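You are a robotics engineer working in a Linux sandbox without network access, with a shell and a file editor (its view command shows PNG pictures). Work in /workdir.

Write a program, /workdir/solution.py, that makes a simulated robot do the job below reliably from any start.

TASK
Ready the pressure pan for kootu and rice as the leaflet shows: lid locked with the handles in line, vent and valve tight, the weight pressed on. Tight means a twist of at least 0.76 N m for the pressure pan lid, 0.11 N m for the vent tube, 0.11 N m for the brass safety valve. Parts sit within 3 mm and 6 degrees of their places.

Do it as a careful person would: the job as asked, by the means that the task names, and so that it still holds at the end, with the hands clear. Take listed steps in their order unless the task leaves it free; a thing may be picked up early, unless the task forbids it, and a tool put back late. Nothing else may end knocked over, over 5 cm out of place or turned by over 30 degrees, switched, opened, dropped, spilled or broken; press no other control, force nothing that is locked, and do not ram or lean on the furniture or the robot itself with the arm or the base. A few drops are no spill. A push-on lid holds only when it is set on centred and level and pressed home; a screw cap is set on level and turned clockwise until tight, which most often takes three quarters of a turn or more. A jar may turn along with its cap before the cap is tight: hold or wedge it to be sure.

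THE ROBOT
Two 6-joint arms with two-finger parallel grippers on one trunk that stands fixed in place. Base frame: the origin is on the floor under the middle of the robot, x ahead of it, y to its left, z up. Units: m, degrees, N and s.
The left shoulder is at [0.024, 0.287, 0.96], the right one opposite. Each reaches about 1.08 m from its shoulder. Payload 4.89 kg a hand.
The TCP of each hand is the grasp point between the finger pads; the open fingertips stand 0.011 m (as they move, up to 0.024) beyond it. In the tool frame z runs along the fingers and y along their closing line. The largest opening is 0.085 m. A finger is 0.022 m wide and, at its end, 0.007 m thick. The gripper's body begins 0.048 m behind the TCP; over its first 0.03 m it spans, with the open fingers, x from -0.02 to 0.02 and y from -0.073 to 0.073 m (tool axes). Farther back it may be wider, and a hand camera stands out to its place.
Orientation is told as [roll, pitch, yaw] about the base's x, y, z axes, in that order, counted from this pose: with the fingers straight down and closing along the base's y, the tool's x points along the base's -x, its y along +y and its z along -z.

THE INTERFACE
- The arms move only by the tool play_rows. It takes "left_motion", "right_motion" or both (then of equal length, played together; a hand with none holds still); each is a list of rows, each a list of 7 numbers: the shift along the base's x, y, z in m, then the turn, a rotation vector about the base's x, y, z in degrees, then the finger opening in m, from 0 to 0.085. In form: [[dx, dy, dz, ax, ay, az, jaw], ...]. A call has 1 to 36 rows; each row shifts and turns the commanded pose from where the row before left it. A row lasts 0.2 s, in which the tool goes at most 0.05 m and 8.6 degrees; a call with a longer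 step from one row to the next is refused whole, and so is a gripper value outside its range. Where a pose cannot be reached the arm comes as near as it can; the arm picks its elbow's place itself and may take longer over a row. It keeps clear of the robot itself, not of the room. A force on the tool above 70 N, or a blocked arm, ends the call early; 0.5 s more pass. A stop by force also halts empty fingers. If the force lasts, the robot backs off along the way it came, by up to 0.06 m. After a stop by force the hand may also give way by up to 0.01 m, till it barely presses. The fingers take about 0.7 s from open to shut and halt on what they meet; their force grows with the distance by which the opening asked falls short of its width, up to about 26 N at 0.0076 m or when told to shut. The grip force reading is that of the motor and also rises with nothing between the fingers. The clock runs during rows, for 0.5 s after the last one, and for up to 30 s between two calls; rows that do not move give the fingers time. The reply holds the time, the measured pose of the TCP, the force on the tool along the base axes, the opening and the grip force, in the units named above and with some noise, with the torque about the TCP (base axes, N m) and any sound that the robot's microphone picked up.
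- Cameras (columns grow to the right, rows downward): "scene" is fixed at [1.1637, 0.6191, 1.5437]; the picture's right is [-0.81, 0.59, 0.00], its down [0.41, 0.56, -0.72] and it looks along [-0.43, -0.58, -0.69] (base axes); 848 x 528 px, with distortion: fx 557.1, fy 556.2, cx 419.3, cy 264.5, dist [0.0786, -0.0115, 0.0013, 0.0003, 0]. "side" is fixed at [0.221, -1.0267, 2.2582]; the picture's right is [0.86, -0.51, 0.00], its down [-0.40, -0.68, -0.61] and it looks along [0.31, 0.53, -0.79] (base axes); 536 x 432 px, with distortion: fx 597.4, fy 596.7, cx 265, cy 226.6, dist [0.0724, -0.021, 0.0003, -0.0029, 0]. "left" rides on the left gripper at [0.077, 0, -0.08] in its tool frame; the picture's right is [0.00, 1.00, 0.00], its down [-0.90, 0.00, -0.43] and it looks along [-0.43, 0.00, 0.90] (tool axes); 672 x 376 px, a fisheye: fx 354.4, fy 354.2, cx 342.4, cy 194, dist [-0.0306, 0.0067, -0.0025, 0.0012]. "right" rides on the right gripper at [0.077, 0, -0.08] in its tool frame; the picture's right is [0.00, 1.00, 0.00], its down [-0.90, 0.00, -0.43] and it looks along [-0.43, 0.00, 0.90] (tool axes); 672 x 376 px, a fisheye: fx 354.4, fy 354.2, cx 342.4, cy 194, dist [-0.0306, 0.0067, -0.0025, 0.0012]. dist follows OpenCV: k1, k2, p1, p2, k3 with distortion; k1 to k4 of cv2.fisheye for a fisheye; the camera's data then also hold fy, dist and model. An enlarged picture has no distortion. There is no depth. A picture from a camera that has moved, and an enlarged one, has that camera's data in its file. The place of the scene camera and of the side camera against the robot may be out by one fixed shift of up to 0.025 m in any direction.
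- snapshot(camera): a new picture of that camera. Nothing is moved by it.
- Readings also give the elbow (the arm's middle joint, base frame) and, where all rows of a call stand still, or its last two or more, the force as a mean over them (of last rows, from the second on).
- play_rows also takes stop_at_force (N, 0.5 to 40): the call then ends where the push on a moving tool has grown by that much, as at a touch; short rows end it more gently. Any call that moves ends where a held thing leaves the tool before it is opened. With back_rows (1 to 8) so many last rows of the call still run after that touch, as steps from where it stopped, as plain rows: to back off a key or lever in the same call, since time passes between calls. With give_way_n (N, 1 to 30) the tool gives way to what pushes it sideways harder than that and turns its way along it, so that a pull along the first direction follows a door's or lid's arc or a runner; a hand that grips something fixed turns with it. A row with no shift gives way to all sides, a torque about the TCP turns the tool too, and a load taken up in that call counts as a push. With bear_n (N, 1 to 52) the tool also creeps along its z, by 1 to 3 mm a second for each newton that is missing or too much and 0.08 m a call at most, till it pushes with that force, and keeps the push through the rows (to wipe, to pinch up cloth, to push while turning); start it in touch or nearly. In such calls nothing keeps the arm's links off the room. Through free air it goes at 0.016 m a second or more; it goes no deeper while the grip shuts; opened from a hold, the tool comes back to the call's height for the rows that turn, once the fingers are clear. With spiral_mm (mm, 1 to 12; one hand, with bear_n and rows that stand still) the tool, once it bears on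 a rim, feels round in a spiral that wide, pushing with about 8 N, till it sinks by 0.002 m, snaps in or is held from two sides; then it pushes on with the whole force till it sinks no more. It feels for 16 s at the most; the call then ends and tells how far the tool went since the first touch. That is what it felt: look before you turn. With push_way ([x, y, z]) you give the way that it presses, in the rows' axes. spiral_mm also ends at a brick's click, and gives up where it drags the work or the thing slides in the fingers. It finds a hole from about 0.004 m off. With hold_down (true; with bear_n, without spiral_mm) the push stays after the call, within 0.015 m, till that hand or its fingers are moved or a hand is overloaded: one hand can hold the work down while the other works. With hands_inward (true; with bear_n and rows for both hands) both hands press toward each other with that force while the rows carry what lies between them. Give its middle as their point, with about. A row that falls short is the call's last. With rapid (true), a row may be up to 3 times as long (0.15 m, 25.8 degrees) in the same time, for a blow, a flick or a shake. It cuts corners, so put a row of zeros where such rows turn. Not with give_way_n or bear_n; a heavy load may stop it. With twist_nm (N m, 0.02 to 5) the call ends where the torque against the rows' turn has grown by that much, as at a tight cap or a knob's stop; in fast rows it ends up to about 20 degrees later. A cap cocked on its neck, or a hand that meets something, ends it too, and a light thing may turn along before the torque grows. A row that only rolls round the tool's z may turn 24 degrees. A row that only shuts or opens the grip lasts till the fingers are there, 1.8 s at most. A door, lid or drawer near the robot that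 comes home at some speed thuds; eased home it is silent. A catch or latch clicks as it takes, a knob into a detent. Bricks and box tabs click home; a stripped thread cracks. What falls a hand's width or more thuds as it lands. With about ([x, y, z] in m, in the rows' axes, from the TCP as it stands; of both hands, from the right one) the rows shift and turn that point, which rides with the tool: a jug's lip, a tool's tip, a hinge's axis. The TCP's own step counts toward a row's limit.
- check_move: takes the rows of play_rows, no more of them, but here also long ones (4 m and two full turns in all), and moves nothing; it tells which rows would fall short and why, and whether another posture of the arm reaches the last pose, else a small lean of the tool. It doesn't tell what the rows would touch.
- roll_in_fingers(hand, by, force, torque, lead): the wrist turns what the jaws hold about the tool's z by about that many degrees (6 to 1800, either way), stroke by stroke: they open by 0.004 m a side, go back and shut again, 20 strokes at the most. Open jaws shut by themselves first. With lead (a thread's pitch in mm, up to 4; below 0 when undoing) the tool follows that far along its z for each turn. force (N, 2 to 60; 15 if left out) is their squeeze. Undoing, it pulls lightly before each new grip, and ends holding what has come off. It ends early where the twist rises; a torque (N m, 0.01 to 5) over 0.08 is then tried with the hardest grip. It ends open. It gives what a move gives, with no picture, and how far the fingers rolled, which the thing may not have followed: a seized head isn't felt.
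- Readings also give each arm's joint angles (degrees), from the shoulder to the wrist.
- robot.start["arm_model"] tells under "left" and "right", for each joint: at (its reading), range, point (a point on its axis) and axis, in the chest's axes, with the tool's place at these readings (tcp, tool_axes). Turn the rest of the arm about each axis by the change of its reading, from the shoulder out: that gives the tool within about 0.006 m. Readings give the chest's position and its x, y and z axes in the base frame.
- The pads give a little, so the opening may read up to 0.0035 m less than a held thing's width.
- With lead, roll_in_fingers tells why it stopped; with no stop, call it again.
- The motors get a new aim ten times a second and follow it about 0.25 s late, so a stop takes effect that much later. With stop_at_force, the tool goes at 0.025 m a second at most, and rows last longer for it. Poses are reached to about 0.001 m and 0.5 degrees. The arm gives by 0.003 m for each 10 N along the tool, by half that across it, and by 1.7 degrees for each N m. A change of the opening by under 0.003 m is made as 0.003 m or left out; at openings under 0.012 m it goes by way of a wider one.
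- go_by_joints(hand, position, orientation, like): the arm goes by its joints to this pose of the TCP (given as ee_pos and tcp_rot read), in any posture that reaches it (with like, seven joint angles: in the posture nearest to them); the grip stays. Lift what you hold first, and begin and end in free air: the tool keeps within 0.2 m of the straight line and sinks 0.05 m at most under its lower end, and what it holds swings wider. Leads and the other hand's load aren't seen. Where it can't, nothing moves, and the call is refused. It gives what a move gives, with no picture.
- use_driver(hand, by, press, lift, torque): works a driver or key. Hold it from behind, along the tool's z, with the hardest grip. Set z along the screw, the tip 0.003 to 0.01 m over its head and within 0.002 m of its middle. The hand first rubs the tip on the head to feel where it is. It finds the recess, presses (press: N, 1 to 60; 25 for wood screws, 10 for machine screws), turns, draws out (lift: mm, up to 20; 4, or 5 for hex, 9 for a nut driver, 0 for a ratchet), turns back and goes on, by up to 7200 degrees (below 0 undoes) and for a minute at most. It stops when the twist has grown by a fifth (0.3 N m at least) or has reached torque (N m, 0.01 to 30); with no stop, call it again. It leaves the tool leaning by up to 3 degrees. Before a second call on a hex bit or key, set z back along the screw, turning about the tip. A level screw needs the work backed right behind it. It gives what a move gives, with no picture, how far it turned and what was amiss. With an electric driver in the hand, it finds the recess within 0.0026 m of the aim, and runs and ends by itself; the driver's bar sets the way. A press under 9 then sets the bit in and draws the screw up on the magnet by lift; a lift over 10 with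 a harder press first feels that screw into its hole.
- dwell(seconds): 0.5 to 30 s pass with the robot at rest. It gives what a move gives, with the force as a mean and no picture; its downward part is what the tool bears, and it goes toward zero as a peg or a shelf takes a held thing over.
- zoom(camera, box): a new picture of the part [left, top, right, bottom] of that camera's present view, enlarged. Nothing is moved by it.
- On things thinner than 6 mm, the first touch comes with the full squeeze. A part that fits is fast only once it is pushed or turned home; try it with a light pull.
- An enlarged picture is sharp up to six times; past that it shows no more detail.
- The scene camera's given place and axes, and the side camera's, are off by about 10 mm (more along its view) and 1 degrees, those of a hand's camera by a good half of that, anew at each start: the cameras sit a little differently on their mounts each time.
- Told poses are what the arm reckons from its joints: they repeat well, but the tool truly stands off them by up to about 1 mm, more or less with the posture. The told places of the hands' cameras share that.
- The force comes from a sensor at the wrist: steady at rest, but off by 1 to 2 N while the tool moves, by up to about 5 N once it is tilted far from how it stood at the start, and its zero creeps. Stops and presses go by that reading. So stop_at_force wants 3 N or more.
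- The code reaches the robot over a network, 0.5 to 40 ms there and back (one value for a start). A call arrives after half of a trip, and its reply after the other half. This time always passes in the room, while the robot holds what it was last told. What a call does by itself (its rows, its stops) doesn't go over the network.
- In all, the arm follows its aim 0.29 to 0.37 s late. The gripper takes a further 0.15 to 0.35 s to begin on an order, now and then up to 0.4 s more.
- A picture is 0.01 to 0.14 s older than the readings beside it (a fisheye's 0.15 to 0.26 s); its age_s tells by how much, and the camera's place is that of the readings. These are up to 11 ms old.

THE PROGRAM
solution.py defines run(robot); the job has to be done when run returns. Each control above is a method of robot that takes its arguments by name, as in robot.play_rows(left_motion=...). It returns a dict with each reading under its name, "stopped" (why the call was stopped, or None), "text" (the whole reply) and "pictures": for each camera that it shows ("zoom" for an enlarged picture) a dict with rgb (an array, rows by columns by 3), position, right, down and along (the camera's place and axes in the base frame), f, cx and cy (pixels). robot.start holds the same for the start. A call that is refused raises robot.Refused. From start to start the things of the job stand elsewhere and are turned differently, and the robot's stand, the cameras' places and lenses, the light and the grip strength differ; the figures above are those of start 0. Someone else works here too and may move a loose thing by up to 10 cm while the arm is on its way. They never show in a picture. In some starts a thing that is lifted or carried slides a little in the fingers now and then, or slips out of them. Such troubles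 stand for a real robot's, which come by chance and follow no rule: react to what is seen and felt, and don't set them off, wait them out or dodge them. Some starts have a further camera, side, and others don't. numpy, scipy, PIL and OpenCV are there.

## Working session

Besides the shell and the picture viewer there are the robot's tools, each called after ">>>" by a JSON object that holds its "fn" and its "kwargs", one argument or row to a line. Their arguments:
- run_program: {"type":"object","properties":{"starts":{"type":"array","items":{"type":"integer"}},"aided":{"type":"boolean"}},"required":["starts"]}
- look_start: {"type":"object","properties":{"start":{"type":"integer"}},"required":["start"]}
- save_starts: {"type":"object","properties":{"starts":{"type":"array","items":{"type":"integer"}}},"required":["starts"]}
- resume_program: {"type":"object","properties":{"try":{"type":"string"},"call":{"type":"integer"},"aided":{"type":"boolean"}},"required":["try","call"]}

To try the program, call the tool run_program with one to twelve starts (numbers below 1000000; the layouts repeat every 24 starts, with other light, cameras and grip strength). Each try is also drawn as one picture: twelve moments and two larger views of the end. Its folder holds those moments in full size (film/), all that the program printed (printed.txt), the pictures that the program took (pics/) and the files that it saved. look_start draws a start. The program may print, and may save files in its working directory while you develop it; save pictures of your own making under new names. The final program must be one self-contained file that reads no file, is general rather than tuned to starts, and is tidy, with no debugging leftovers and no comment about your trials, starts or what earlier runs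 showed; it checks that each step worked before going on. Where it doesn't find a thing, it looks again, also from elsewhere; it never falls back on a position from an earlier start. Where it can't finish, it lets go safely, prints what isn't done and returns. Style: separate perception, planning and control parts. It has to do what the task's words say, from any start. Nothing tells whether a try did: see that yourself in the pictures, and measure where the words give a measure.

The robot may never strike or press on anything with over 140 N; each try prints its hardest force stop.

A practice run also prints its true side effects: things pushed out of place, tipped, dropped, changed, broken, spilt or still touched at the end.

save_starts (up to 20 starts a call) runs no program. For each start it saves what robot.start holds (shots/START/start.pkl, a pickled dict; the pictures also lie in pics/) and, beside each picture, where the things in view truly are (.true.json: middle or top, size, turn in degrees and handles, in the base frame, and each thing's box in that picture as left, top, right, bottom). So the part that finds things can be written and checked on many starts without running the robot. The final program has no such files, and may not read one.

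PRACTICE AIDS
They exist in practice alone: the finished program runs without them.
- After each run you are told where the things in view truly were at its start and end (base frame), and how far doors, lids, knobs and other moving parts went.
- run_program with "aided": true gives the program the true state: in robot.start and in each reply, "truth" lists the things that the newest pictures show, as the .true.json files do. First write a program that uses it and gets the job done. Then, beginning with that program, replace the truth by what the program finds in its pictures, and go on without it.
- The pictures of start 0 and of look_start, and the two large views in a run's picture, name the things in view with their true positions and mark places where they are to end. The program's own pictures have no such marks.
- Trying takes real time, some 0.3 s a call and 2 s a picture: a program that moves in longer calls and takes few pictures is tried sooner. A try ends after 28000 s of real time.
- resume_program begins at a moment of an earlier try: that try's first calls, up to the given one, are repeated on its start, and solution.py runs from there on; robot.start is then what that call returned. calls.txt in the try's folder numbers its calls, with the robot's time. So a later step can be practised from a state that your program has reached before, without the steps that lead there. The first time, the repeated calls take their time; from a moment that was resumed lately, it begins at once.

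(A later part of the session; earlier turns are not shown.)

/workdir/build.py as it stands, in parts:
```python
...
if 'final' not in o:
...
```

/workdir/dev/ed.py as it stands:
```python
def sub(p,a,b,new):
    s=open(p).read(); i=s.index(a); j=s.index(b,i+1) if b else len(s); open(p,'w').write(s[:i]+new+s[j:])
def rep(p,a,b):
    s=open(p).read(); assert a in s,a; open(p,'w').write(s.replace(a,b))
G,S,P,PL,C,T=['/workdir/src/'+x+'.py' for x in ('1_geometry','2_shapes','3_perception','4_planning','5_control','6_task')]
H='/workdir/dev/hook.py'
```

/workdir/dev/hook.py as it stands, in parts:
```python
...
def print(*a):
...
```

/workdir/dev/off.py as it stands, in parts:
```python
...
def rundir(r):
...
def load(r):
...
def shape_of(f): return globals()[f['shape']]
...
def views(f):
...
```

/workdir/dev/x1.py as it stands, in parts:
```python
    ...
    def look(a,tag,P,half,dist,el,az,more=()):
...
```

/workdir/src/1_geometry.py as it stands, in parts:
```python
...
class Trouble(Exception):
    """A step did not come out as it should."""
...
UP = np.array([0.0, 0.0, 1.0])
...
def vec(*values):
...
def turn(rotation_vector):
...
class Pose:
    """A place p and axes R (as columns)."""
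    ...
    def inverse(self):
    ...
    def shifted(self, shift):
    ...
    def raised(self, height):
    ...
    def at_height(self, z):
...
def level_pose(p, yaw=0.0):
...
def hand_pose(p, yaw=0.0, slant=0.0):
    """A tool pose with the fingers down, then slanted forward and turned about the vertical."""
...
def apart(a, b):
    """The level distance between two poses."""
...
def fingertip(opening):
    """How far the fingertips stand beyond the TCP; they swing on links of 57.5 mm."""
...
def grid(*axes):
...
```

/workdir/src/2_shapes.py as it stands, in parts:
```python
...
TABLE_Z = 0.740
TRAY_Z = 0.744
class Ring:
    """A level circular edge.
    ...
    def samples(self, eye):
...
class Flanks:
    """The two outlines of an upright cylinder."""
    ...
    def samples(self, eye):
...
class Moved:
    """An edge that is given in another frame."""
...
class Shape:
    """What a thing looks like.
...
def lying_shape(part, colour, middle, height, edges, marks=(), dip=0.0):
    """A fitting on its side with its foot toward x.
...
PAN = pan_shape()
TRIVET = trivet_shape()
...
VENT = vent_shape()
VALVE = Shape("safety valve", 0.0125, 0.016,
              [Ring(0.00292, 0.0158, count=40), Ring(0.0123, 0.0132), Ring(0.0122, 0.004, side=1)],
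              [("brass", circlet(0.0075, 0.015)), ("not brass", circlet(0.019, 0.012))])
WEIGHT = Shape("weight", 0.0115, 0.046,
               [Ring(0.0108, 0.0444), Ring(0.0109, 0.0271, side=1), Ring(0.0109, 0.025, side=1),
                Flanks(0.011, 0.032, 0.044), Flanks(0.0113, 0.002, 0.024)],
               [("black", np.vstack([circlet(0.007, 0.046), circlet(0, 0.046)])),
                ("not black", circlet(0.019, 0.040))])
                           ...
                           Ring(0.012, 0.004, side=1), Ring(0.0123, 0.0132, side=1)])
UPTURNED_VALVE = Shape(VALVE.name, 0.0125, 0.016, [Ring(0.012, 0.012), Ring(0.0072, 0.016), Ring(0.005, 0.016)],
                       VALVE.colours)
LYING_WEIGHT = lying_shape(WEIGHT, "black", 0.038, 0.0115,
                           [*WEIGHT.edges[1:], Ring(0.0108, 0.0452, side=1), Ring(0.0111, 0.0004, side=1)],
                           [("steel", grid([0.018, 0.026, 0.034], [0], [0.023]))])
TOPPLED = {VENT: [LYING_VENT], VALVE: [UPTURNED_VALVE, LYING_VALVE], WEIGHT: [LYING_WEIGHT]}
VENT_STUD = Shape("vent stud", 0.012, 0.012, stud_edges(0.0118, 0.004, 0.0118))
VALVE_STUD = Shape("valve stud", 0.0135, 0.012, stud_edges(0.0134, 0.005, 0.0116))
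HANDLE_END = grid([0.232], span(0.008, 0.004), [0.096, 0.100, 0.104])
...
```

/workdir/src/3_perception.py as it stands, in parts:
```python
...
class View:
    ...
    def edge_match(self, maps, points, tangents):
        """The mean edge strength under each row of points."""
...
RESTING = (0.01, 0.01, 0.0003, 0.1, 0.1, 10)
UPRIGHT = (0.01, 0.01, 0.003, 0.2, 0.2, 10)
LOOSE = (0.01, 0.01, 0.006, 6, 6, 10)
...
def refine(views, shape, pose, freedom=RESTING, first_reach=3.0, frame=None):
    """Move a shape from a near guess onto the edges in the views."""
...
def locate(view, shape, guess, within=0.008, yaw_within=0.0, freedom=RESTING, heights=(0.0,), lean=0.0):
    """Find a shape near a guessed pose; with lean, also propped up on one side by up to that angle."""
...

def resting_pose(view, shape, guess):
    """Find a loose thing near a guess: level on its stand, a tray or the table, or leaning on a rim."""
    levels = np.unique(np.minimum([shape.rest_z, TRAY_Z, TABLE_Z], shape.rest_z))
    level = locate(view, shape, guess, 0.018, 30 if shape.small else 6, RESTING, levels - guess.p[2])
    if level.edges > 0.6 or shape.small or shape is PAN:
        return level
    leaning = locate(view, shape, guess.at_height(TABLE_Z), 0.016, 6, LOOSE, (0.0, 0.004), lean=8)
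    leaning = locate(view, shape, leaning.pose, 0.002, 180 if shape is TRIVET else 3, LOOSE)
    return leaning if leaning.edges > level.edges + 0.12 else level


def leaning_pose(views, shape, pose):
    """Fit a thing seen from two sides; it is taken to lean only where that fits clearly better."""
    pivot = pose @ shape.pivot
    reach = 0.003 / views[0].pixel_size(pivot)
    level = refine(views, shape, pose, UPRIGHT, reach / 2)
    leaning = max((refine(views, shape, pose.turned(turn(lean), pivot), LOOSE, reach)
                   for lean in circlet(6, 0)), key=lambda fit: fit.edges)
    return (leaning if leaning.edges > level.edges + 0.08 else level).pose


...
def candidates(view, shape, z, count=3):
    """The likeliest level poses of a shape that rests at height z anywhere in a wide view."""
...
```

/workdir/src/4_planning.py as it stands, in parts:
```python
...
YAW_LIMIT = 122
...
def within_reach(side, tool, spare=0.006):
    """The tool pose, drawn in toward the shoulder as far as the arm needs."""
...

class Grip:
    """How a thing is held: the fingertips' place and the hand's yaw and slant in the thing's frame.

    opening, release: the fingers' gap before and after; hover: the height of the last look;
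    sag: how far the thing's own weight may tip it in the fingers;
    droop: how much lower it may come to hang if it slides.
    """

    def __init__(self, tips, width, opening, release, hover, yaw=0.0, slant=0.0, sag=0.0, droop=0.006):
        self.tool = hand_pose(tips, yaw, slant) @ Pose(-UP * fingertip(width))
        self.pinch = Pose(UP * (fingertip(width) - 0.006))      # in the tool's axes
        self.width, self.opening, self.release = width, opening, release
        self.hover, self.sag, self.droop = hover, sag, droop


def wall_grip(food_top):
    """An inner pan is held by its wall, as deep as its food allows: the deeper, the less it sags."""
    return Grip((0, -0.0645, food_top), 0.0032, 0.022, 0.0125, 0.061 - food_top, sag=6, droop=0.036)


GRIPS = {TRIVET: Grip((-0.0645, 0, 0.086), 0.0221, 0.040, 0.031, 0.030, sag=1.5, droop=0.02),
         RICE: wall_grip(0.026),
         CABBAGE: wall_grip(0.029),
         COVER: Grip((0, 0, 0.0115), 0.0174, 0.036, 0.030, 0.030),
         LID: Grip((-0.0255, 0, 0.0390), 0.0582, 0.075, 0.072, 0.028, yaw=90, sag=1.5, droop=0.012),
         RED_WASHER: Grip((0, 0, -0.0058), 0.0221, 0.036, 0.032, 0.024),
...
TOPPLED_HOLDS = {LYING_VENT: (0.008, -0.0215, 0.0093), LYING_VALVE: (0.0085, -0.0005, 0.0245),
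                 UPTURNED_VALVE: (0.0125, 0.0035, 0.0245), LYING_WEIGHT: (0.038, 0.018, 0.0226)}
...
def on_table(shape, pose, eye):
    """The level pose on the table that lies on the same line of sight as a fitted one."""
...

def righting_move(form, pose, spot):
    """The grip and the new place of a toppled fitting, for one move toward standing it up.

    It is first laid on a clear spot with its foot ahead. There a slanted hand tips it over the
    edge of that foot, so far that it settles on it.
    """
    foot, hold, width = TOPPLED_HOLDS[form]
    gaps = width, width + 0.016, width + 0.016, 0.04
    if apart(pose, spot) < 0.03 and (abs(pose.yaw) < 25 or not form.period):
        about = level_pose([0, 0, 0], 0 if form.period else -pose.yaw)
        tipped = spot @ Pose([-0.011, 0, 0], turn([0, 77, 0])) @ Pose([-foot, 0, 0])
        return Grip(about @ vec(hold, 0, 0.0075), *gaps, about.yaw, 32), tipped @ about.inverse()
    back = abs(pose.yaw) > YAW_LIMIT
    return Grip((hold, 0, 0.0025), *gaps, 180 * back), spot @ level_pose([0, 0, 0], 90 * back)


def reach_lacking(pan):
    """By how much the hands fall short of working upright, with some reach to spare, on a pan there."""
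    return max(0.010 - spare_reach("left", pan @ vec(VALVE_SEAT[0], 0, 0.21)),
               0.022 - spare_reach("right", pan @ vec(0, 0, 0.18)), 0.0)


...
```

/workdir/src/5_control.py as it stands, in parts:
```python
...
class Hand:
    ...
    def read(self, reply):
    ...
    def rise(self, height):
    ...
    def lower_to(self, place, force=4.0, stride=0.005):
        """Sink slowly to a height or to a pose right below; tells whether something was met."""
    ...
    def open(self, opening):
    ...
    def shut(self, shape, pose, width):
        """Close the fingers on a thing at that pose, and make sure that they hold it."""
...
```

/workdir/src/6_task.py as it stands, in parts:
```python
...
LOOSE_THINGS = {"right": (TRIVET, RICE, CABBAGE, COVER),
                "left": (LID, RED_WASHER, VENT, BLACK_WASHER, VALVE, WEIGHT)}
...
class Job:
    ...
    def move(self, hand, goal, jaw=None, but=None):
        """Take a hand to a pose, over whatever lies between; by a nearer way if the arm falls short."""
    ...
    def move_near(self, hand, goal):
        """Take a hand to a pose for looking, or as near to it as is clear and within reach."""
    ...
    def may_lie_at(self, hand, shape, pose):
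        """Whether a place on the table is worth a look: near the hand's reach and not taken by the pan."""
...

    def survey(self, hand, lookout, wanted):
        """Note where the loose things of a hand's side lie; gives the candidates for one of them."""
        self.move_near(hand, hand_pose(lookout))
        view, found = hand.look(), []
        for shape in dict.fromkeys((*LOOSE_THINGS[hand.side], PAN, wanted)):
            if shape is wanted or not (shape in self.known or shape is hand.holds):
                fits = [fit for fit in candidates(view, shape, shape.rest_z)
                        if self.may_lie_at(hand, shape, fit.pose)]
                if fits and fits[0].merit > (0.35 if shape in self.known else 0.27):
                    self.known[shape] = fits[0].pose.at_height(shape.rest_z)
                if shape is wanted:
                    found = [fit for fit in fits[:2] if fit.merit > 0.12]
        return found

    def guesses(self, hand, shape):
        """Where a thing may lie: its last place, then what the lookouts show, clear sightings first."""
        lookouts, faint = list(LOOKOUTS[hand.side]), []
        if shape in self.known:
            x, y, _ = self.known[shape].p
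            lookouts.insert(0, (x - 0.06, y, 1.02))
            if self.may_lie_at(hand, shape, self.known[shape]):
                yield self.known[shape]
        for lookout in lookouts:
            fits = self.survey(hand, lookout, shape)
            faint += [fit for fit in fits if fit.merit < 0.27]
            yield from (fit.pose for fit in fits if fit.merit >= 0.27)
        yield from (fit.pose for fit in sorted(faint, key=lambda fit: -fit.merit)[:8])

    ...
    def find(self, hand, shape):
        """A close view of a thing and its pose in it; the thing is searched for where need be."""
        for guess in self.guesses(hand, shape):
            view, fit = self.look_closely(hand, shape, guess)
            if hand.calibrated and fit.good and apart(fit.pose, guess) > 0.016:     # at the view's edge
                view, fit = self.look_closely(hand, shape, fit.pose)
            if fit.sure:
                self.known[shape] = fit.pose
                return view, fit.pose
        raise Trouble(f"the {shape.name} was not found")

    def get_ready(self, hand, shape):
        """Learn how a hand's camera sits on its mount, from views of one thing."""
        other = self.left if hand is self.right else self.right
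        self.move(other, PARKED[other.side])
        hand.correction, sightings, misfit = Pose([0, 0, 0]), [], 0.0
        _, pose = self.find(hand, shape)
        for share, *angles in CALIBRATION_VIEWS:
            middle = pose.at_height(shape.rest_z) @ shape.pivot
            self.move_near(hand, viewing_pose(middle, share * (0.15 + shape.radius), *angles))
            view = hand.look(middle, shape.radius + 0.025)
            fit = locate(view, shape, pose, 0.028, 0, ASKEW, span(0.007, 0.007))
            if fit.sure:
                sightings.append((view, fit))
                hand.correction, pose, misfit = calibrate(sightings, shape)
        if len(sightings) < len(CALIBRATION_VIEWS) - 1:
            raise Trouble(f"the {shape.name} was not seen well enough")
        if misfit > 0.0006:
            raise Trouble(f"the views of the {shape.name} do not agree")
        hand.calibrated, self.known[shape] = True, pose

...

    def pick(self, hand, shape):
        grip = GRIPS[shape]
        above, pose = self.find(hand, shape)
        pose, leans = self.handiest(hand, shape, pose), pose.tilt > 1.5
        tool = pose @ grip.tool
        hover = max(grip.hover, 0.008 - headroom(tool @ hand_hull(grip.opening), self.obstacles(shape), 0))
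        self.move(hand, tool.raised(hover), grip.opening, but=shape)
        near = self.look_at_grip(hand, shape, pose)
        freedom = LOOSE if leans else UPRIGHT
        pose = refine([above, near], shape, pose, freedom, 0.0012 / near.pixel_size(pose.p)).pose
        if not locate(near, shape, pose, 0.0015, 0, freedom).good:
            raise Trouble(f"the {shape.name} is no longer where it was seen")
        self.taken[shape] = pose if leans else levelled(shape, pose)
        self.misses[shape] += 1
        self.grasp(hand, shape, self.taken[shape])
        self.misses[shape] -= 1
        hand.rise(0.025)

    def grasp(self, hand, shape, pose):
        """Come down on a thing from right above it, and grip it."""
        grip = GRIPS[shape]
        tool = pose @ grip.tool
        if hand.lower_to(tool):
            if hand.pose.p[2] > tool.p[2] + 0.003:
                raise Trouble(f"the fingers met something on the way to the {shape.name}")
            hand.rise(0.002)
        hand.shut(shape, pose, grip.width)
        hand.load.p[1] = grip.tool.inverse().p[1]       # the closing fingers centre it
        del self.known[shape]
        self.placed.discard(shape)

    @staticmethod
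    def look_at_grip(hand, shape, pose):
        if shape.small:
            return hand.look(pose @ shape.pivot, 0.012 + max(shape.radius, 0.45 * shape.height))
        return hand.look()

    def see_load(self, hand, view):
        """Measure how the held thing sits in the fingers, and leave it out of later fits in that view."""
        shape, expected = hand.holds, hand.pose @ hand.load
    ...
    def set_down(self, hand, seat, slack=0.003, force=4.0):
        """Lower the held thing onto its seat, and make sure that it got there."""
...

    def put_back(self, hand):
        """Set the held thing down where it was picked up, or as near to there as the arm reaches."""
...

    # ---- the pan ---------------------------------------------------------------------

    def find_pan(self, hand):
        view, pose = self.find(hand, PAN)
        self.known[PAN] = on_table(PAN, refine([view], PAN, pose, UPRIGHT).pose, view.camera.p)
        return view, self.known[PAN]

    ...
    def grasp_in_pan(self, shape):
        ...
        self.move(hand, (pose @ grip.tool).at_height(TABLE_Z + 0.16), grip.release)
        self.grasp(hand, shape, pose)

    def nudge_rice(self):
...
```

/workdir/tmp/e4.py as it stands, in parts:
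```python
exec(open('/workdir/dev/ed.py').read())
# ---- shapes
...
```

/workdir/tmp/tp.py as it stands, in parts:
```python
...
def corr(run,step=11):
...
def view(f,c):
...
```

```bash
cd /workdir && cat dev/off.py; cat tmp/last4.py; python3 tmp/tp.py; ls runs/046_start426 runs/046_start426/pics | head -30
```

```text
"""offline tools: from off import *; F=load(run); views(F[i]); overlay(...)"""
import pickle,glob,sys,time
sys.path.insert(0,'/workdir')
from mont import mont
exec(''.join(open(f).read() for f in sorted(glob.glob('/workdir/src/[1234]_*.py'))))
np.set_printoptions(precision=2,suppress=True,linewidth=200)
def rundir(r):
    a,_,b=str(r).partition('.'); return sorted(glob.glob(f'/workdir/runs/{int(a):03d}_start{b or "*"}'))[0]
def load(r):
    d=rundir(r); F=pickle.load(open(d+'/dev.pkl','rb'))['fits']
    for i,f in enumerate(F):
        f['dir']=d; f['id']=f'{r}#{i}'
        for k in ('guess','pose','truth'): f[k]=f[k] and Pose(*f[k])
    return F
def shape_of(f): return globals()[f['shape']]
import json
_J={}
def picfile(d,pic):
    key=lambda c: np.r_[np.array(c['position'])*1000,np.array(c['right'])*100,c['f'],c['cx'],c['cy']]
    if d not in _J:
        fs=sorted(x for x in glob.glob(d+'/pics/*.json') if 'true' not in x); _J[d]=(fs,np.array([key(json.load(open(x))) for x in fs]))
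    fs,K=_J[d]; e=norm(K-key(pic)); ok=[x[:-4]+'png' for x,q in zip(fs,e) if q<e.min()+1e-6]
    return ([x for x in ok if pic.get('file','?') in x] or ok)[-1]
def views(f):
    out=[]
    for v in f['views']:
        pic=dict(v['pic']); pic['rgb']=cv2.imread(picfile(f['dir'],pic))[:,:,::-1].copy()
        w=View(pic,Pose([0,0,0]),Pose(*v['tool']),v['opening']); w.camera=Pose(*v['camera'])
        w.blocked=np.unpackbits(v['blocked'])[:w.blocked.size].reshape(w.blocked.shape); out.append(w)
    return out
def overlay(v,shape,pose,scale=2,crop=True,gamma=0.75):
    im=cv2.resize(v.picture['rgb'][:,:,::-1],None,fx=scale,fy=scale,interpolation=cv2.INTER_CUBIC)
    im=(255*(im/255.)**gamma).astype(np.uint8)
    P,T,_=v.outline(shape,pose)
    if not len(P): return im
    slack=0.9+0.00012/v.pixel_size(pose.p); _,o,s=v.edge_offsets(P,T,slack); uv=(v.project(P)+.5)*scale-.5
    for q,ok in zip(uv,(abs(o)<slack)&(s>0.9)): cv2.circle(im,tuple(int(round(x*4)) for x in q),6,(0,255,0) if ok else (0,0,255),-1,cv2.LINE_AA,2)
    if crop:
        c=(uv.max(0)+uv.min(0))/2; h=(uv.max(0)-uv.min(0)).max()/2*1.15+10
        im=im[max(0,int(c[1]-h)):int(c[1]+h),max(0,int(c[0]-h)):int(c[0]+h)]
    return im
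if __name__=='__main__':
    cols,w=int(sys.argv[1]),int(sys.argv[2]); ims=[];L=[]
    for a in sys.argv[3:]:
        r,ids=a.split(':'); F=load(r)
        for i in ids.split(','):
            f=F[int(i)]
            for v in views(f)[-2:]: ims.append(overlay(v,shape_of(f),f['pose'])); L.append(f"{f['id']} {f['shape']} {f['e']:.2f}")
    mont(ims,cols,w,'/workdir/tmp/a.png',L)
import glob,cv2,numpy as np,shutil,os,sys
d=sorted(glob.glob('/workdir/runs/*'))[-1]
k='/workdir/tmp/keep/'+os.path.basename(d); shutil.copytree(d+'/pics',k,dirs_exist_ok=True)
fs=sorted(glob.glob(k+'/*.png'))[-int(sys.argv[1]) if len(sys.argv)>1 else -4:]
ims=[cv2.imread(f) for f in fs]
cv2.imwrite('/workdir/tmp/a.png',np.hstack([cv2.resize(i,(int(300*i.shape[1]/i.shape[0]),300)) for i in ims])); print(fs)
LYING_VENT [(array([748.11, 375.69, 742.11]), -23, np.float64(0.48), np.float64(0.6)), (array([707.38, -83.64, 743.77]), 165, np.float64(0.31), np.float64(0.35)), (array([623.9 , 147.32, 743.72]), 93, np.float64(0.24), np.float64(0.52))] 0.5588078498840332
    VENT [748.36 376.16 739.93] y-24 e0.24 c0.73 0.4s False
    VALVE [730.   383.11 740.01] y-23 e0.19 c0.03 0.1s False
    WEIGHT [751.26 377.67 739.99] y-23 e0.16 c0.02 0.1s False
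    LYING_VENT [747.64 375.2  743.71] y-25 e0.85 c0.75 0.2s True
    UPTURNED_VALVE [734.72 390.77 740.  ] y-23 e0.10 c0.03 0.1s False
    LYING_VALVE [746.44 378.99 740.  ] y-28 e0.26 c0.03 0.3s False
    LYING_WEIGHT [731.84 386.02 739.99] y-23 e0.12 c0.01 0.4s False
UPTURNED_VALVE [(array([675.6 , 180.13, 742.98]), 0, np.float64(0.65), np.float64(0.93)), (array([931.17, 241.09, 743.28]), 0, np.float64(0.23), np.float64(0.32)), (array([931.39, 191.58, 744.1 ]), 0, np.float64(0.23), np.float64(0.31))] 0.18610763549804688
    VENT [672.73 181.54 744.01] y-9 e0.45 c0.02 0.4s False
    VALVE [676.21 181.19 739.95] y-0 e0.31 c0.93 0.1s False
    WEIGHT [677.31 176.83 740.  ] y0 e0.27 c0.02 0.1s False
    LYING_VENT [676.32 184.74 740.02] y10 e0.16 c0.00 0.3s False
    UPTURNED_VALVE [676.39 180.87 740.46] y-0 e0.84 c0.93 0.1s True
    LYING_VALVE [678.18 180.18 739.99] y-31 e0.19 c0.93 0.5s False
    LYING_WEIGHT [671.17 173.21 739.99] y6 e0.16 c0.00 0.5s False
LYING_WEIGHT [(array([607.89, 126.81, 746.08]), 39, np.float64(0.57), np.float64(0.85)), (array([836.04, 400.47, 744.49]), 86, np.float64(0.24), np.float64(0.24)), (array([637.96, 296.83, 742.96]), 138, np.float64(0.29), np.float64(0.04))] 0.6738681793212891
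    VENT [626.51 143.5  739.99] y9 e0.27 c0.94 0.4s False
    VALVE [621.32 139.89 744.01] y39 e0.29 c0.03 0.1s False
    WEIGHT [614.27 128.28 743.96] y39 e0.23 c0.73 0.1s False
    LYING_VENT [625.75 144.6  743.97] y59 e0.27 c0.34 0.2s False
    UPTURNED_VALVE [610.74 123.62 740.01] y39 e0.21 c0.03 0.1s False
    LYING_VALVE [615.43 135.32 740.02] y40 e0.34 c0.03 0.3s False
    LYING_WEIGHT [608.46 126.53 740.39] y38 e0.52 c0.85 0.4s True
runs/046_start426:
calls.txt
dev.pkl
film
film.png
log.txt
pics
printed.txt
solution.py

runs/046_start426/pics:
242_zoom.json
242_zoom.png
243_left.json
243_left.png
244_right.json
244_right.png
247_zoom.json
247_zoom.png
249_zoom.json
249_zoom.png
257_zoom.json
257_zoom.png
259_zoom.json
259_zoom.png
268_zoom.json
268_zoom.png
270_zoom.json
270_zoom.png
279_left.json
```

```bash
cd /workdir && cat runs/046_start426/printed.txt | tail -8; cat > tmp/tp2.py <<'E'
import sys; sys.path.insert(0,'tmp')
from tp import *
c=corr('43.426'); k='tmp/keep/046_start426/'
ims=[cv2.resize(cv2.imread(k+f+'_zoom.png'),(600,600),interpolation=cv2.INTER_CUBIC) for f in ('281','283','285')]
cv2.imwrite('tmp/a.png',np.hstack(ims))
E
python3 tmp/tp2.py
```

```text
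vent tube [0.734, 0.381, 0.752] -104.0 100 [638.6 375.8 743.2]
safety valve [0.676, 0.181, 0.752] 126.0 180 [638.6 235.9 744. ]
weight [0.62, 0.136, 0.755] -52.0 90 [638.8 165.8 743.4]
 | calls 245 pics 12 198s
```

View /workdir/tmp/a.png

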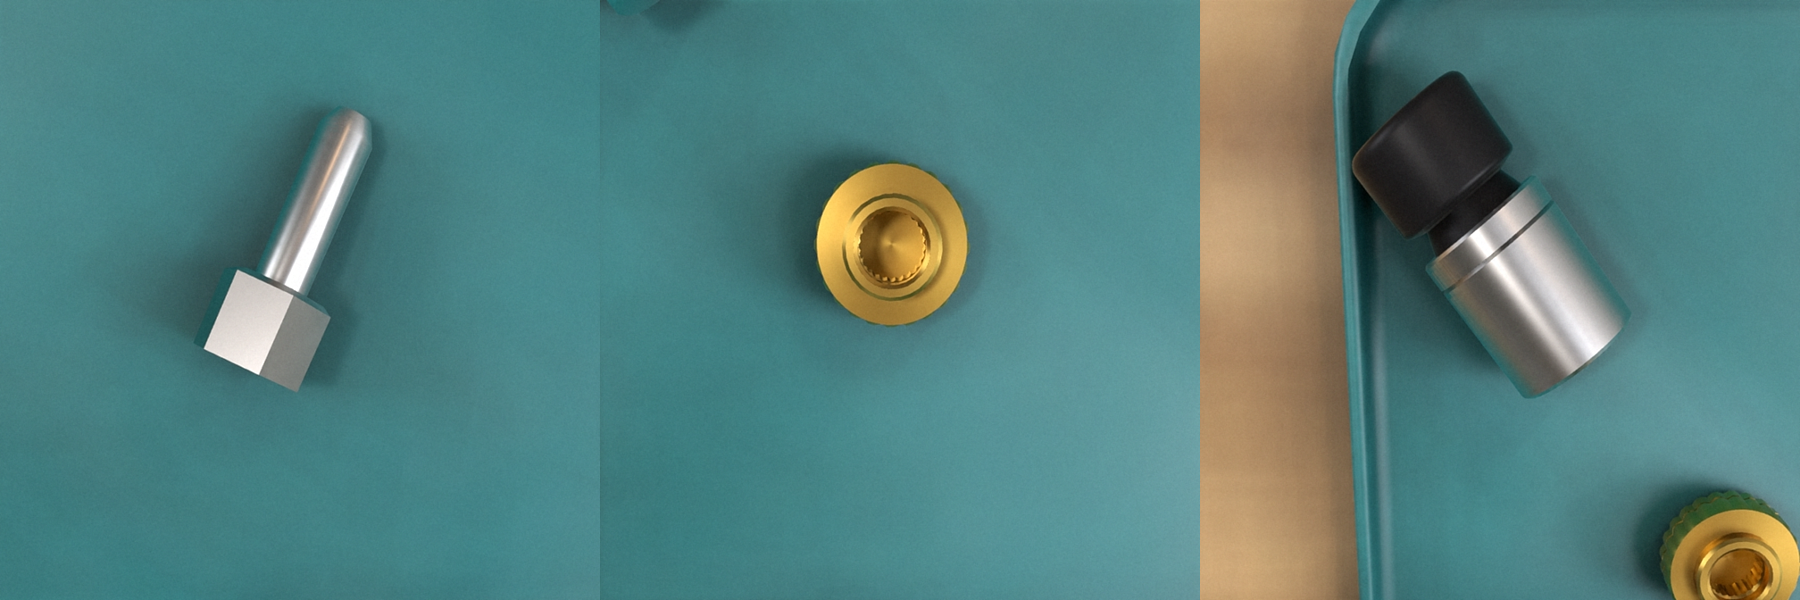

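```bash
cd /workdir && cat > tmp/tp2.py <<'E'
import sys; sys.path.insert(0,'tmp')
from tp import *
c=corr('43.426'); k='tmp/keep/046_start426/'
v=view(k+'283_zoom.png',c)
p=locate(v,UPTURNED_VALVE,Pose([.676,.181,.744]),0.004).pose; print(p.p)
for z in (0.012,0.016):
  out=[]
  for r in np.arange(0.004,0.0128,0.0001):
    P,T=Ring(r,z,count=60).samples(UP); out.append((r,v.edge_match(v.edge_maps,p@P,T)))
  o=np.array(out); print(z,[(round(o[i,0]*1e3,1),round(o[i,1],2)) for i in range(1,len(o)-1) if o[i,1]>=max(o[i-1,1],o[i+1,1]) and o[i,1]>.3])
v=view(k+'285_zoom.png',c)
s=lying_shape(WEIGHT,'black',0.038,0.0113,[Flanks(0.011, 0.032, 0.044), Flanks(0.0113, 0.002, 0.024)])
cen=vec(.620,.136,.744)
g=level_pose(cen,38)@Pose([-0.015,0,0])
p=locate(v,s,g,0.001,3).pose; print(p.p,p.yaw,g.p)
fr=s.edges[0].frame
for r in (0.0095,0.011,):
  out=[]
  for z in np.arange(-0.003,0.05,0.0001):
    P,T=Moved(Ring(r,z,count=60,side=1),fr).samples(p.inverse()@v.camera.p); out.append((z,v.edge_match(v.edge_maps,p@P,T@p.R.T)))
  o=np.array(out); print(r,[(round(o[i,0]*1e3,1),round(o[i,1],2)) for i in range(1,len(o)-1) if o[i,1]>=max(o[i-1,1],o[i+1,1]) and o[i,1]>.25])
for lo,hi in ((.032,.043),(.002,.021)):
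  out=[]
  for r in np.arange(0.009,0.013,0.0001):
    P,T=Moved(Flanks(r,lo,hi),fr).samples(p.inverse()@v.camera.p); out.append((r,v.edge_match(v.edge_maps,p@P,T@p.R.T)))
  print(np.array(out).T*[[1e3],[1]])
E
python3 tmp/tp2.py | sed 's/np.float[0-9]*//g'
```

```text
[0.68 0.18 0.74]
0.012 [((5.0), (0.34)), ((5.3), (0.36)), ((5.8), (0.49)), ((6.0), (0.52)), ((7.2), (0.54)), ((7.5), (0.55)), ((7.7), (0.55)), ((7.9), (0.54)), ((11.8), (0.83))]
0.016 [((5.3), (0.47)), ((5.9), (0.64)), ((7.1), (0.63)), ((7.7), (0.6)), ((11.6), (0.74))]
[0.61 0.13 0.74] 38.63910663660641 [0.61 0.13 0.74]
0.0095 [((0.1), (0.49)), ((0.5), (0.63)), ((21.8), (0.67)), ((22.5), (0.71)), ((26.5), (0.67)), ((27.2), (0.67)), ((30.9), (0.31)), ((31.2), (0.26)), ((31.9), (0.43)), ((32.4), (0.25)), ((46.0), (0.68))]
0.011 [((0.3), (0.45)), ((0.8), (0.66)), ((22.0), (0.65)), ((22.6), (0.65)), ((26.6), (0.62)), ((27.2), (0.58)), ((30.9), (0.27)), ((31.8), (0.35)), ((45.7), (0.54))]
[[ 9.    9.1   9.2   9.3   9.4   9.5   9.6   9.7   9.8   9.9  10.   10.1  10.2  10.3  10.4  10.5  10.6  10.7  10.8  10.9  11.   11.1  11.2  11.3  11.4  11.5  11.6  11.7  11.8  11.9  12.   12.1
  12.2  12.3  12.4  12.5  12.6  12.7  12.8  12.9 ]
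 [ 0.03  0.    0.02  0.04  0.07  0.07  0.13  0.11  0.13  0.14  0.17  0.27  0.29  0.32  0.37  0.31  0.32  0.36  0.48  0.52  0.5   0.39  0.19  0.06  0.02  0.01  0.04  0.01  0.06  0.06  0.09  0.09
   0.07  0.06  0.03  0.04  0.02  0.08  0.11  0.11]]
[[ 9.    9.1   9.2   9.3   9.4   9.5   9.6   9.7   9.8   9.9  10.   10.1  10.2  10.3  10.4  10.5  10.6  10.7  10.8  10.9  11.   11.1  11.2  11.3  11.4  11.5  11.6  11.7  11.8  11.9  12.   12.1
  12.2  12.3  12.4  12.5  12.6  12.7  12.8  12.9 ]
 [ 0.34  0.34  0.33  0.3   0.32  0.35  0.34  0.37  0.37  0.35  0.3   0.25  0.22  0.21  0.21  0.15  0.15  0.16  0.2   0.24  0.34  0.38  0.49  0.5   0.43  0.31  0.1   0.07  0.06  0.06  0.04  0.03
   0.05  0.04  0.03  0.04  0.07  0.07  0.08  0.07]]
```

```bash
cd /workdir && cat > tmp/e5.py <<'E'
exec(open('dev/ed.py').read())
sub(S,'UPTURNED_VALVE = Shape','TOPPLED = ','''UPTURNED_VALVE = Shape(VALVE.name, 0.0125, 0.016,
                       [Ring(0.0118, 0.012), Ring(0.0071, 0.016), Ring(0.0059, 0.016)], VALVE.colours)
LYING_WEIGHT = lying_shape(WEIGHT, "black", 0.038, 0.0113,
                           [Flanks(0.0109, 0.033, 0.044), Flanks(0.01125, 0.002, 0.021),
                            *(Ring(radius, z, side=1, count=24) for radius, z in
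                              ((0.011, 0.0007), (0.011, 0.0223), (0.011, 0.0268), (0.0098, 0.046)))],
                           [("steel", grid([0.018, 0.026, 0.034], [0], [0.023]))])
''')
sub(P,'def resting_pose','def leaning_pose','''def resting_pose(view, shape, guess):
    """Find a loose thing near a guess: on its stand, a tray or the table; level, toppled or leaning."""
    heights = np.unique(np.minimum([shape.rest_z, TRAY_Z, TABLE_Z], shape.rest_z)) - guess.p[2]
    level = locate(view, shape, guess, 0.018, 30 if shape.small else 6, RESTING, heights)
    if level.edges > 0.6 or shape is PAN:
        return level
    if shape.small:
        toppled = [locate(view, form, guess, 0.018, 180, RESTING, heights) for form in TOPPLED.get(shape, ())]
        return max([level] + [fit for fit in toppled if fit.edges > 0.52], key=lambda fit: fit.merit)
    leaning = locate(view, shape, guess.at_height(TABLE_Z), 0.016, 6, LOOSE, (0.0, 0.004), lean=8)
    leaning = locate(view, shape, leaning.pose, 0.002, 180 if shape is TRIVET else 3, LOOSE)
    return leaning if leaning.edges > level.edges + 0.12 else level


''')
sub(T,'    def survey','    def guesses','''    def survey(self, hand, lookout, wanted):
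        """Note where the loose things of a hand's side lie; gives the candidates for one of them."""
        self.move_near(hand, hand_pose(lookout))
        view, found = hand.look(), []

        def sightings(shape):
            return [fit for fit in candidates(view, shape, shape.rest_z)
                    if self.may_lie_at(hand, shape, fit.pose)][:2]

        for shape in dict.fromkeys((*LOOSE_THINGS[hand.side], PAN, wanted)):
            if shape is wanted or not (shape in self.known or shape is hand.holds):
                fits = sightings(shape)
                if fits and fits[0].merit > (0.35 if shape in self.known else 0.27):
                    self.known[shape] = fits[0].pose.at_height(shape.rest_z)
                if shape is wanted:
                    found = [fit for fit in fits if fit.merit > 0.12]
        found += [fit for form in TOPPLED.get(wanted, ()) for fit in sightings(form) if fit.merit > 0.2]
        return sorted(found, key=lambda fit: -fit.merit)

''')
rep(T,'''"""A close view of a thing and its pose in it; the thing''','''"""A close view of a thing and its fit in it; the thing''')
rep(T,'''                self.known[shape] = fit.pose
                return view, fit.pose
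''','''                self.known[shape] = fit.pose
                return view, fit
''')
rep(T,"        _, pose = self.find(hand, shape)\n","        pose = self.find(hand, shape)[1].pose\n")
rep(T,'''        view, pose = self.find(hand, PAN)
        self.known[PAN] = on_table(PAN, refine([view], PAN, pose, UPRIGHT).pose, view.camera.p)''','''        view, fit = self.find(hand, PAN)
        self.known[PAN] = on_table(PAN, refine([view], PAN, fit.pose, UPRIGHT).pose, view.camera.p)''')
rep(T,'''    def pick(self, hand, shape):
        grip = GRIPS[shape]
        above, pose = self.find(hand, shape)
''','''    def find_upright(self, hand, shape):
        """A close view of a thing and its pose in it; a toppled fitting is first stood up."""
        for _ in range(6):
            view, fit = self.find(hand, shape)
            if fit.shape is shape:
                return view, fit.pose
            self.turn_up(hand, shape, fit)
        raise Trouble(f"the {shape.name} does not stand up")

    def turn_up(self, hand, shape, fit):
        """One move toward standing a toppled fitting up, where the vent tube has left room for it."""
        self.taken.setdefault(shape, fit.pose)
        spot = Pose(self.taken[VENT].p + [0.008, 0, 0])
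        grip, place = righting_move(fit.shape, fit.pose, spot, 90 * (self.misses[shape] % 2))
        self.move(hand, (fit.pose @ grip.tool).raised(grip.hover), grip.opening, but=shape)
        self.grasp(hand, shape, fit.pose, grip)
        hand.rise(0.025)
        self.put_down(hand, place, grip)
        self.known[shape] = spot

    def pick(self, hand, shape):
        grip = GRIPS[shape]
        above, pose = self.find_upright(hand, shape)
''')
rep(T,'''        self.misses[shape] += 1
        self.grasp(hand, shape, self.taken[shape])
        self.misses[shape] -= 1
        hand.rise(0.025)
''','''        self.grasp(hand, shape, self.taken[shape], grip)
        hand.rise(0.025)
''')
sub(T,'    def grasp(self','    @staticmethod','''    def grasp(self, hand, shape, pose, grip):
        """Come down on a thing from right above it, and grip it."""
        tool = pose @ grip.tool
        self.misses[shape] += 1
        if hand.lower_to(tool):
            if hand.pose.p[2] > tool.p[2] + grip.slack:
                raise Trouble(f"the fingers met something on the way to the {shape.name}")
            hand.rise(0.002)
        hand.shut(shape, pose, grip.width)
        self.misses[shape] -= 1
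        hand.load.p[1] = grip.tool.inverse().p[1]       # the closing fingers centre it
        del self.known[shape]
        self.placed.discard(shape)

''')
rep(T,"        self.grasp(hand, shape, pose)\n","        self.grasp(hand, shape, pose, grip)\n")
sub(T,'    def put_back','    # ---- the pan ---','''    def put_down(self, hand, place, grip):
        """Set the held thing down at a place, or as near to there as the arm reaches."""
        shape, over = hand.holds, place.raised(0.025) @ hand.load.inverse()
        self.move(hand, within_reach(hand.side, over))
        place = place.shifted(within_reach(hand.side, over).p - over.p)
        self.set_down(hand, place, 0.02)
        hand.open(grip.opening)
        self.known[shape] = place
        hand.rise(grip.hover)

    def put_back(self, hand):
        self.put_down(hand, self.taken[hand.holds], GRIPS[hand.holds])

''')
sub(PL,'class Grip','def wall_grip','''class Grip:
    """How a thing is held: the fingertips' place and the hand's yaw and slant in the thing's frame.

    opening, release: the fingers' gap before and after; hover: the height of the last look;
    sag: how far the thing's own weight may tip it in the fingers;
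    droop: how much lower it may come to hang if it slides;
    slack: how much higher it may be held if the fingers meet something on their way down.
    """

    def __init__(self, tips, width, opening, release, hover, yaw=0.0, slant=0.0, sag=0.0,
                 droop=0.006, slack=0.003):
        self.tool = hand_pose(tips, yaw, slant) @ Pose(-UP * fingertip(width))
        self.pinch = Pose(UP * (fingertip(width) - 0.006))      # in the tool's axes
        self.width, self.opening, self.release = width, opening, release
        self.hover, self.sag, self.droop, self.slack = hover, sag, droop, slack


''')
sub(PL,'def righting_move','def reach_lacking','''def righting_move(form, pose, spot, liked_yaw):
    """The grip and the new place of a toppled fitting, for one move toward standing it up.

    It is first laid on a clear spot with its foot ahead. There a slanted hand tips it over the
    edge of that foot, so far that it settles on it.
    """
    foot, hold, width = TOPPLED_HOLDS[form]
    gaps = width, width + 0.016, width + 0.016, 0.05
    if apart(pose, spot) < 0.03 and (abs(pose.yaw) < 25 or not form.period):
        about = level_pose([0, 0, 0], 0 if form.period else -pose.yaw)
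        tipped = spot @ Pose([-0.011, 0, 0], turn([0, 80, 0])) @ Pose([-foot, 0, 0])
        return Grip(about @ vec(hold, 0, 0.0075), *gaps, about.yaw, 32), tipped @ about.inverse()
    if not form.period:
        yaw = liked_yaw - pose.yaw
        return Grip((0, 0, 0.0025), *gaps, yaw, slack=0.009), level_pose(spot.p, -yaw)
    back = abs(pose.yaw) > YAW_LIMIT
    return Grip((hold, 0, 0.0025), *gaps, 180 * back, slack=0.009), level_pose(spot.p, 90 * back)


''')
E
python3 tmp/e5.py && python3 tmp/tp.py | grep -v -E '^    (LYING|UPT)' | sed 's/np.float[0-9]*//g'
```

```text
LYING_VENT [(array([748.11, 375.69, 742.11]), -23, (0.48), (0.6)), (array([707.38, -83.64, 743.77]), 165, (0.31), (0.35)), (array([623.9 , 147.32, 743.72]), 93, (0.24), (0.52))] 0.7917995452880859
    VENT [747.64 375.2  743.71] y-25 e0.85 c0.75 1.8s True
    VALVE [730.   383.11 740.01] y-23 e0.19 c0.03 1.9s False
    WEIGHT [751.26 377.67 739.99] y-23 e0.16 c0.02 1.9s False
UPTURNED_VALVE [(array([674.99, 180.54, 745.62]), 0, (0.63), (0.93)), (array([930.51, 248.44, 743.85]), 0, (0.32), (0.33)), (array([931.21, 191.7 , 744.11]), 0, (0.23), (0.31))] 0.2287759780883789
    VENT [673.56 181.74 744.01] y-36 e0.36 c0.02 2.0s False
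    VALVE [676.16 180.85 744.02] y0 e0.93 c0.93 1.8s True
    WEIGHT [681.2  186.57 740.  ] y0 e0.15 c0.02 1.7s False
LYING_WEIGHT [(array([608.29, 126.61, 744.77]), 39, (0.51), (0.85)), (array([836.16, 410.27, 745.03]), 0, (0.56), (0.23)), (array([1017.21,  132.09,  741.91]), -104, (0.36), (0.38))] 0.5012106895446777
    VENT [626.43 143.2  743.99] y9 e0.30 c0.92 1.7s False
    VALVE [625.71 143.21 744.  ] y-52 e0.54 c0.03 1.7s False
    WEIGHT [608.46 126.58 743.73] y39 e0.70 c0.85 1.4s True
```

View /workdir/tmp/a.png

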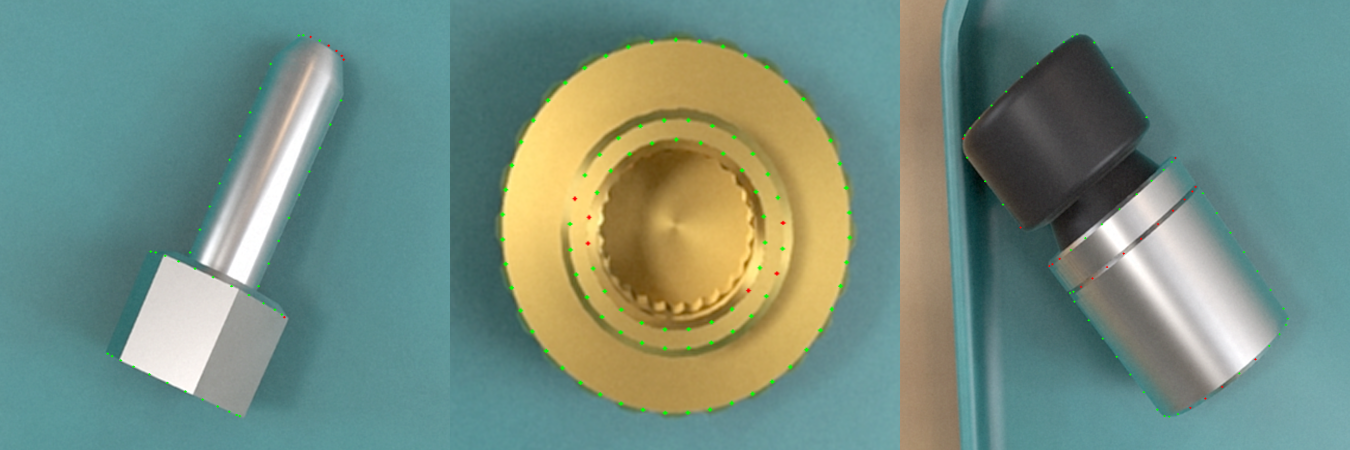

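```bash
cd /workdir && cat > tmp/tp3.py <<'E'
import sys; sys.path.insert(0,'dev')
from off import *
import os
from multiprocessing import Pool
def one(r):
    out=[]
    if not glob.glob(rundir(r)+'/pics/*.png'): return r,'nopics'
    for f in load(r):
        if f['kind']=='resting_pose' and f['shape'] in('VENT','VALVE','WEIGHT') and f['c']>.3:
            v=views(f)[0]; s=shape_of(f)
            t=[locate(v,m,f['guess'],0.018,180,RESTING,(0,-.004)) for m in TOPPLED[s]]
            out.append('%s %.2f/%.2f '%(f['shape'],f['e'],f['c'])+' '.join('%.2f/%.2f'%(x.edges,x.colours) for x in t))
    return r,' | '.join(out[:5])
with Pool(4) as p:
    for x in p.map(one,['43.%d'%i for i in range(420,432)]+['41.%d'%i for i in range(408,420)]): print(*x)
E
python3 tmp/tp3.py; ./build.py resume=43.426:11; tail -3 runs/046_start426/calls.txt | cut -c1-150
```

```text
43.420 nopics
43.421 nopics
43.422 nopics
43.423 nopics
43.424 nopics
43.425 nopics
43.426 nopics
43.427 nopics
43.428 nopics
43.429 nopics
43.430 nopics
43.431 nopics
41.408 nopics
41.409 nopics
41.410 nopics
41.411 nopics
41.412 nopics
41.413 nopics
41.414 nopics
41.415 nopics
41.416 nopics
41.417 nopics
41.418 nopics
41.419 nopics
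resume 043_start426 call 205
243 503.0 s zoom
244 504.7 s play_rows
245 504.7 s zoom
```

>>> {"fn": "resume_program", "kwargs": {
  "try": "046_start426",
  "call": 245,
  "aided": true
}}

```text
start 426: the program ran to its end; ended at 1099 s after 208 calls; force stops 0; side effects: none; picture: runs/047_start426/film.png
truly, at the start (base frame, m): pressure pan middle [0.759, -0.017, 0.796], turned 178.0 degrees; lifting trivet middle [0.653, -0.233, 0.794], turned -89.0 degrees; rice pan middle [0.647, -0.431, 0.766], turned -89.0 degrees; cabbage pan middle [0.827, -0.248, 0.766], turned -89.0 degrees; flat pan cover middle [0.82, -0.428, 0.755], turned -89.0 degrees; red washer middle [0.638, 0.446, 0.754], turned -90.0 degrees; black washer middle [0.638, 0.306, 0.754], turned -90.0 degrees; pressure pan lid middle [0.798, 0.306, 0.769], turned -90.0 degrees; vent tube middle [0.638, 0.376, 0.765], turned -90.0 degrees; brass safety valve middle [0.638, 0.236, 0.752], turned -90.0 degrees; small whistle weight middle [0.638, 0.166, 0.767], turned -90.0 degrees; teal tray middle [0.748, 0.306, 0.748], turned -90.0 degrees; teal tray middle [0.733, -0.33, 0.746], turned -89.0 degrees
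truly, at the end (base frame, m): pressure pan middle [0.755, -0.011, 0.796], turned 177.0 degrees; red washer middle [0.822, -0.014, 0.884], turned -80.0 degrees; black washer middle [0.871, -0.017, 0.883], turned -34.0 degrees; pressure pan lid middle [0.757, -0.011, 0.87], turned 177.0 degrees; vent tube middle [0.821, -0.014, 0.906], turned -103.0 degrees; brass safety valve middle [0.871, -0.017, 0.892], turned 91.0 degrees; small whistle weight middle [0.821, -0.014, 0.928], turned -110.0 degrees; teal tray middle [0.733, -0.33, 0.746], turned -89.0 degrees; teal tray middle [0.748, 0.305, 0.748], turned -90.0 degrees
11@209: Trouble: the left hand cannot reach there.
11@247: The vent tube is down on its washer and holds 0.18 N m.
13@296: Trouble: the left hand cannot reach there.
13@355: The safety valve is down on its washer and holds 0.18 N m.
14@385: Trouble: the left hand cannot reach there.
15@413: The pressure pan is ready. | calls 413 pics 43 2193s
```

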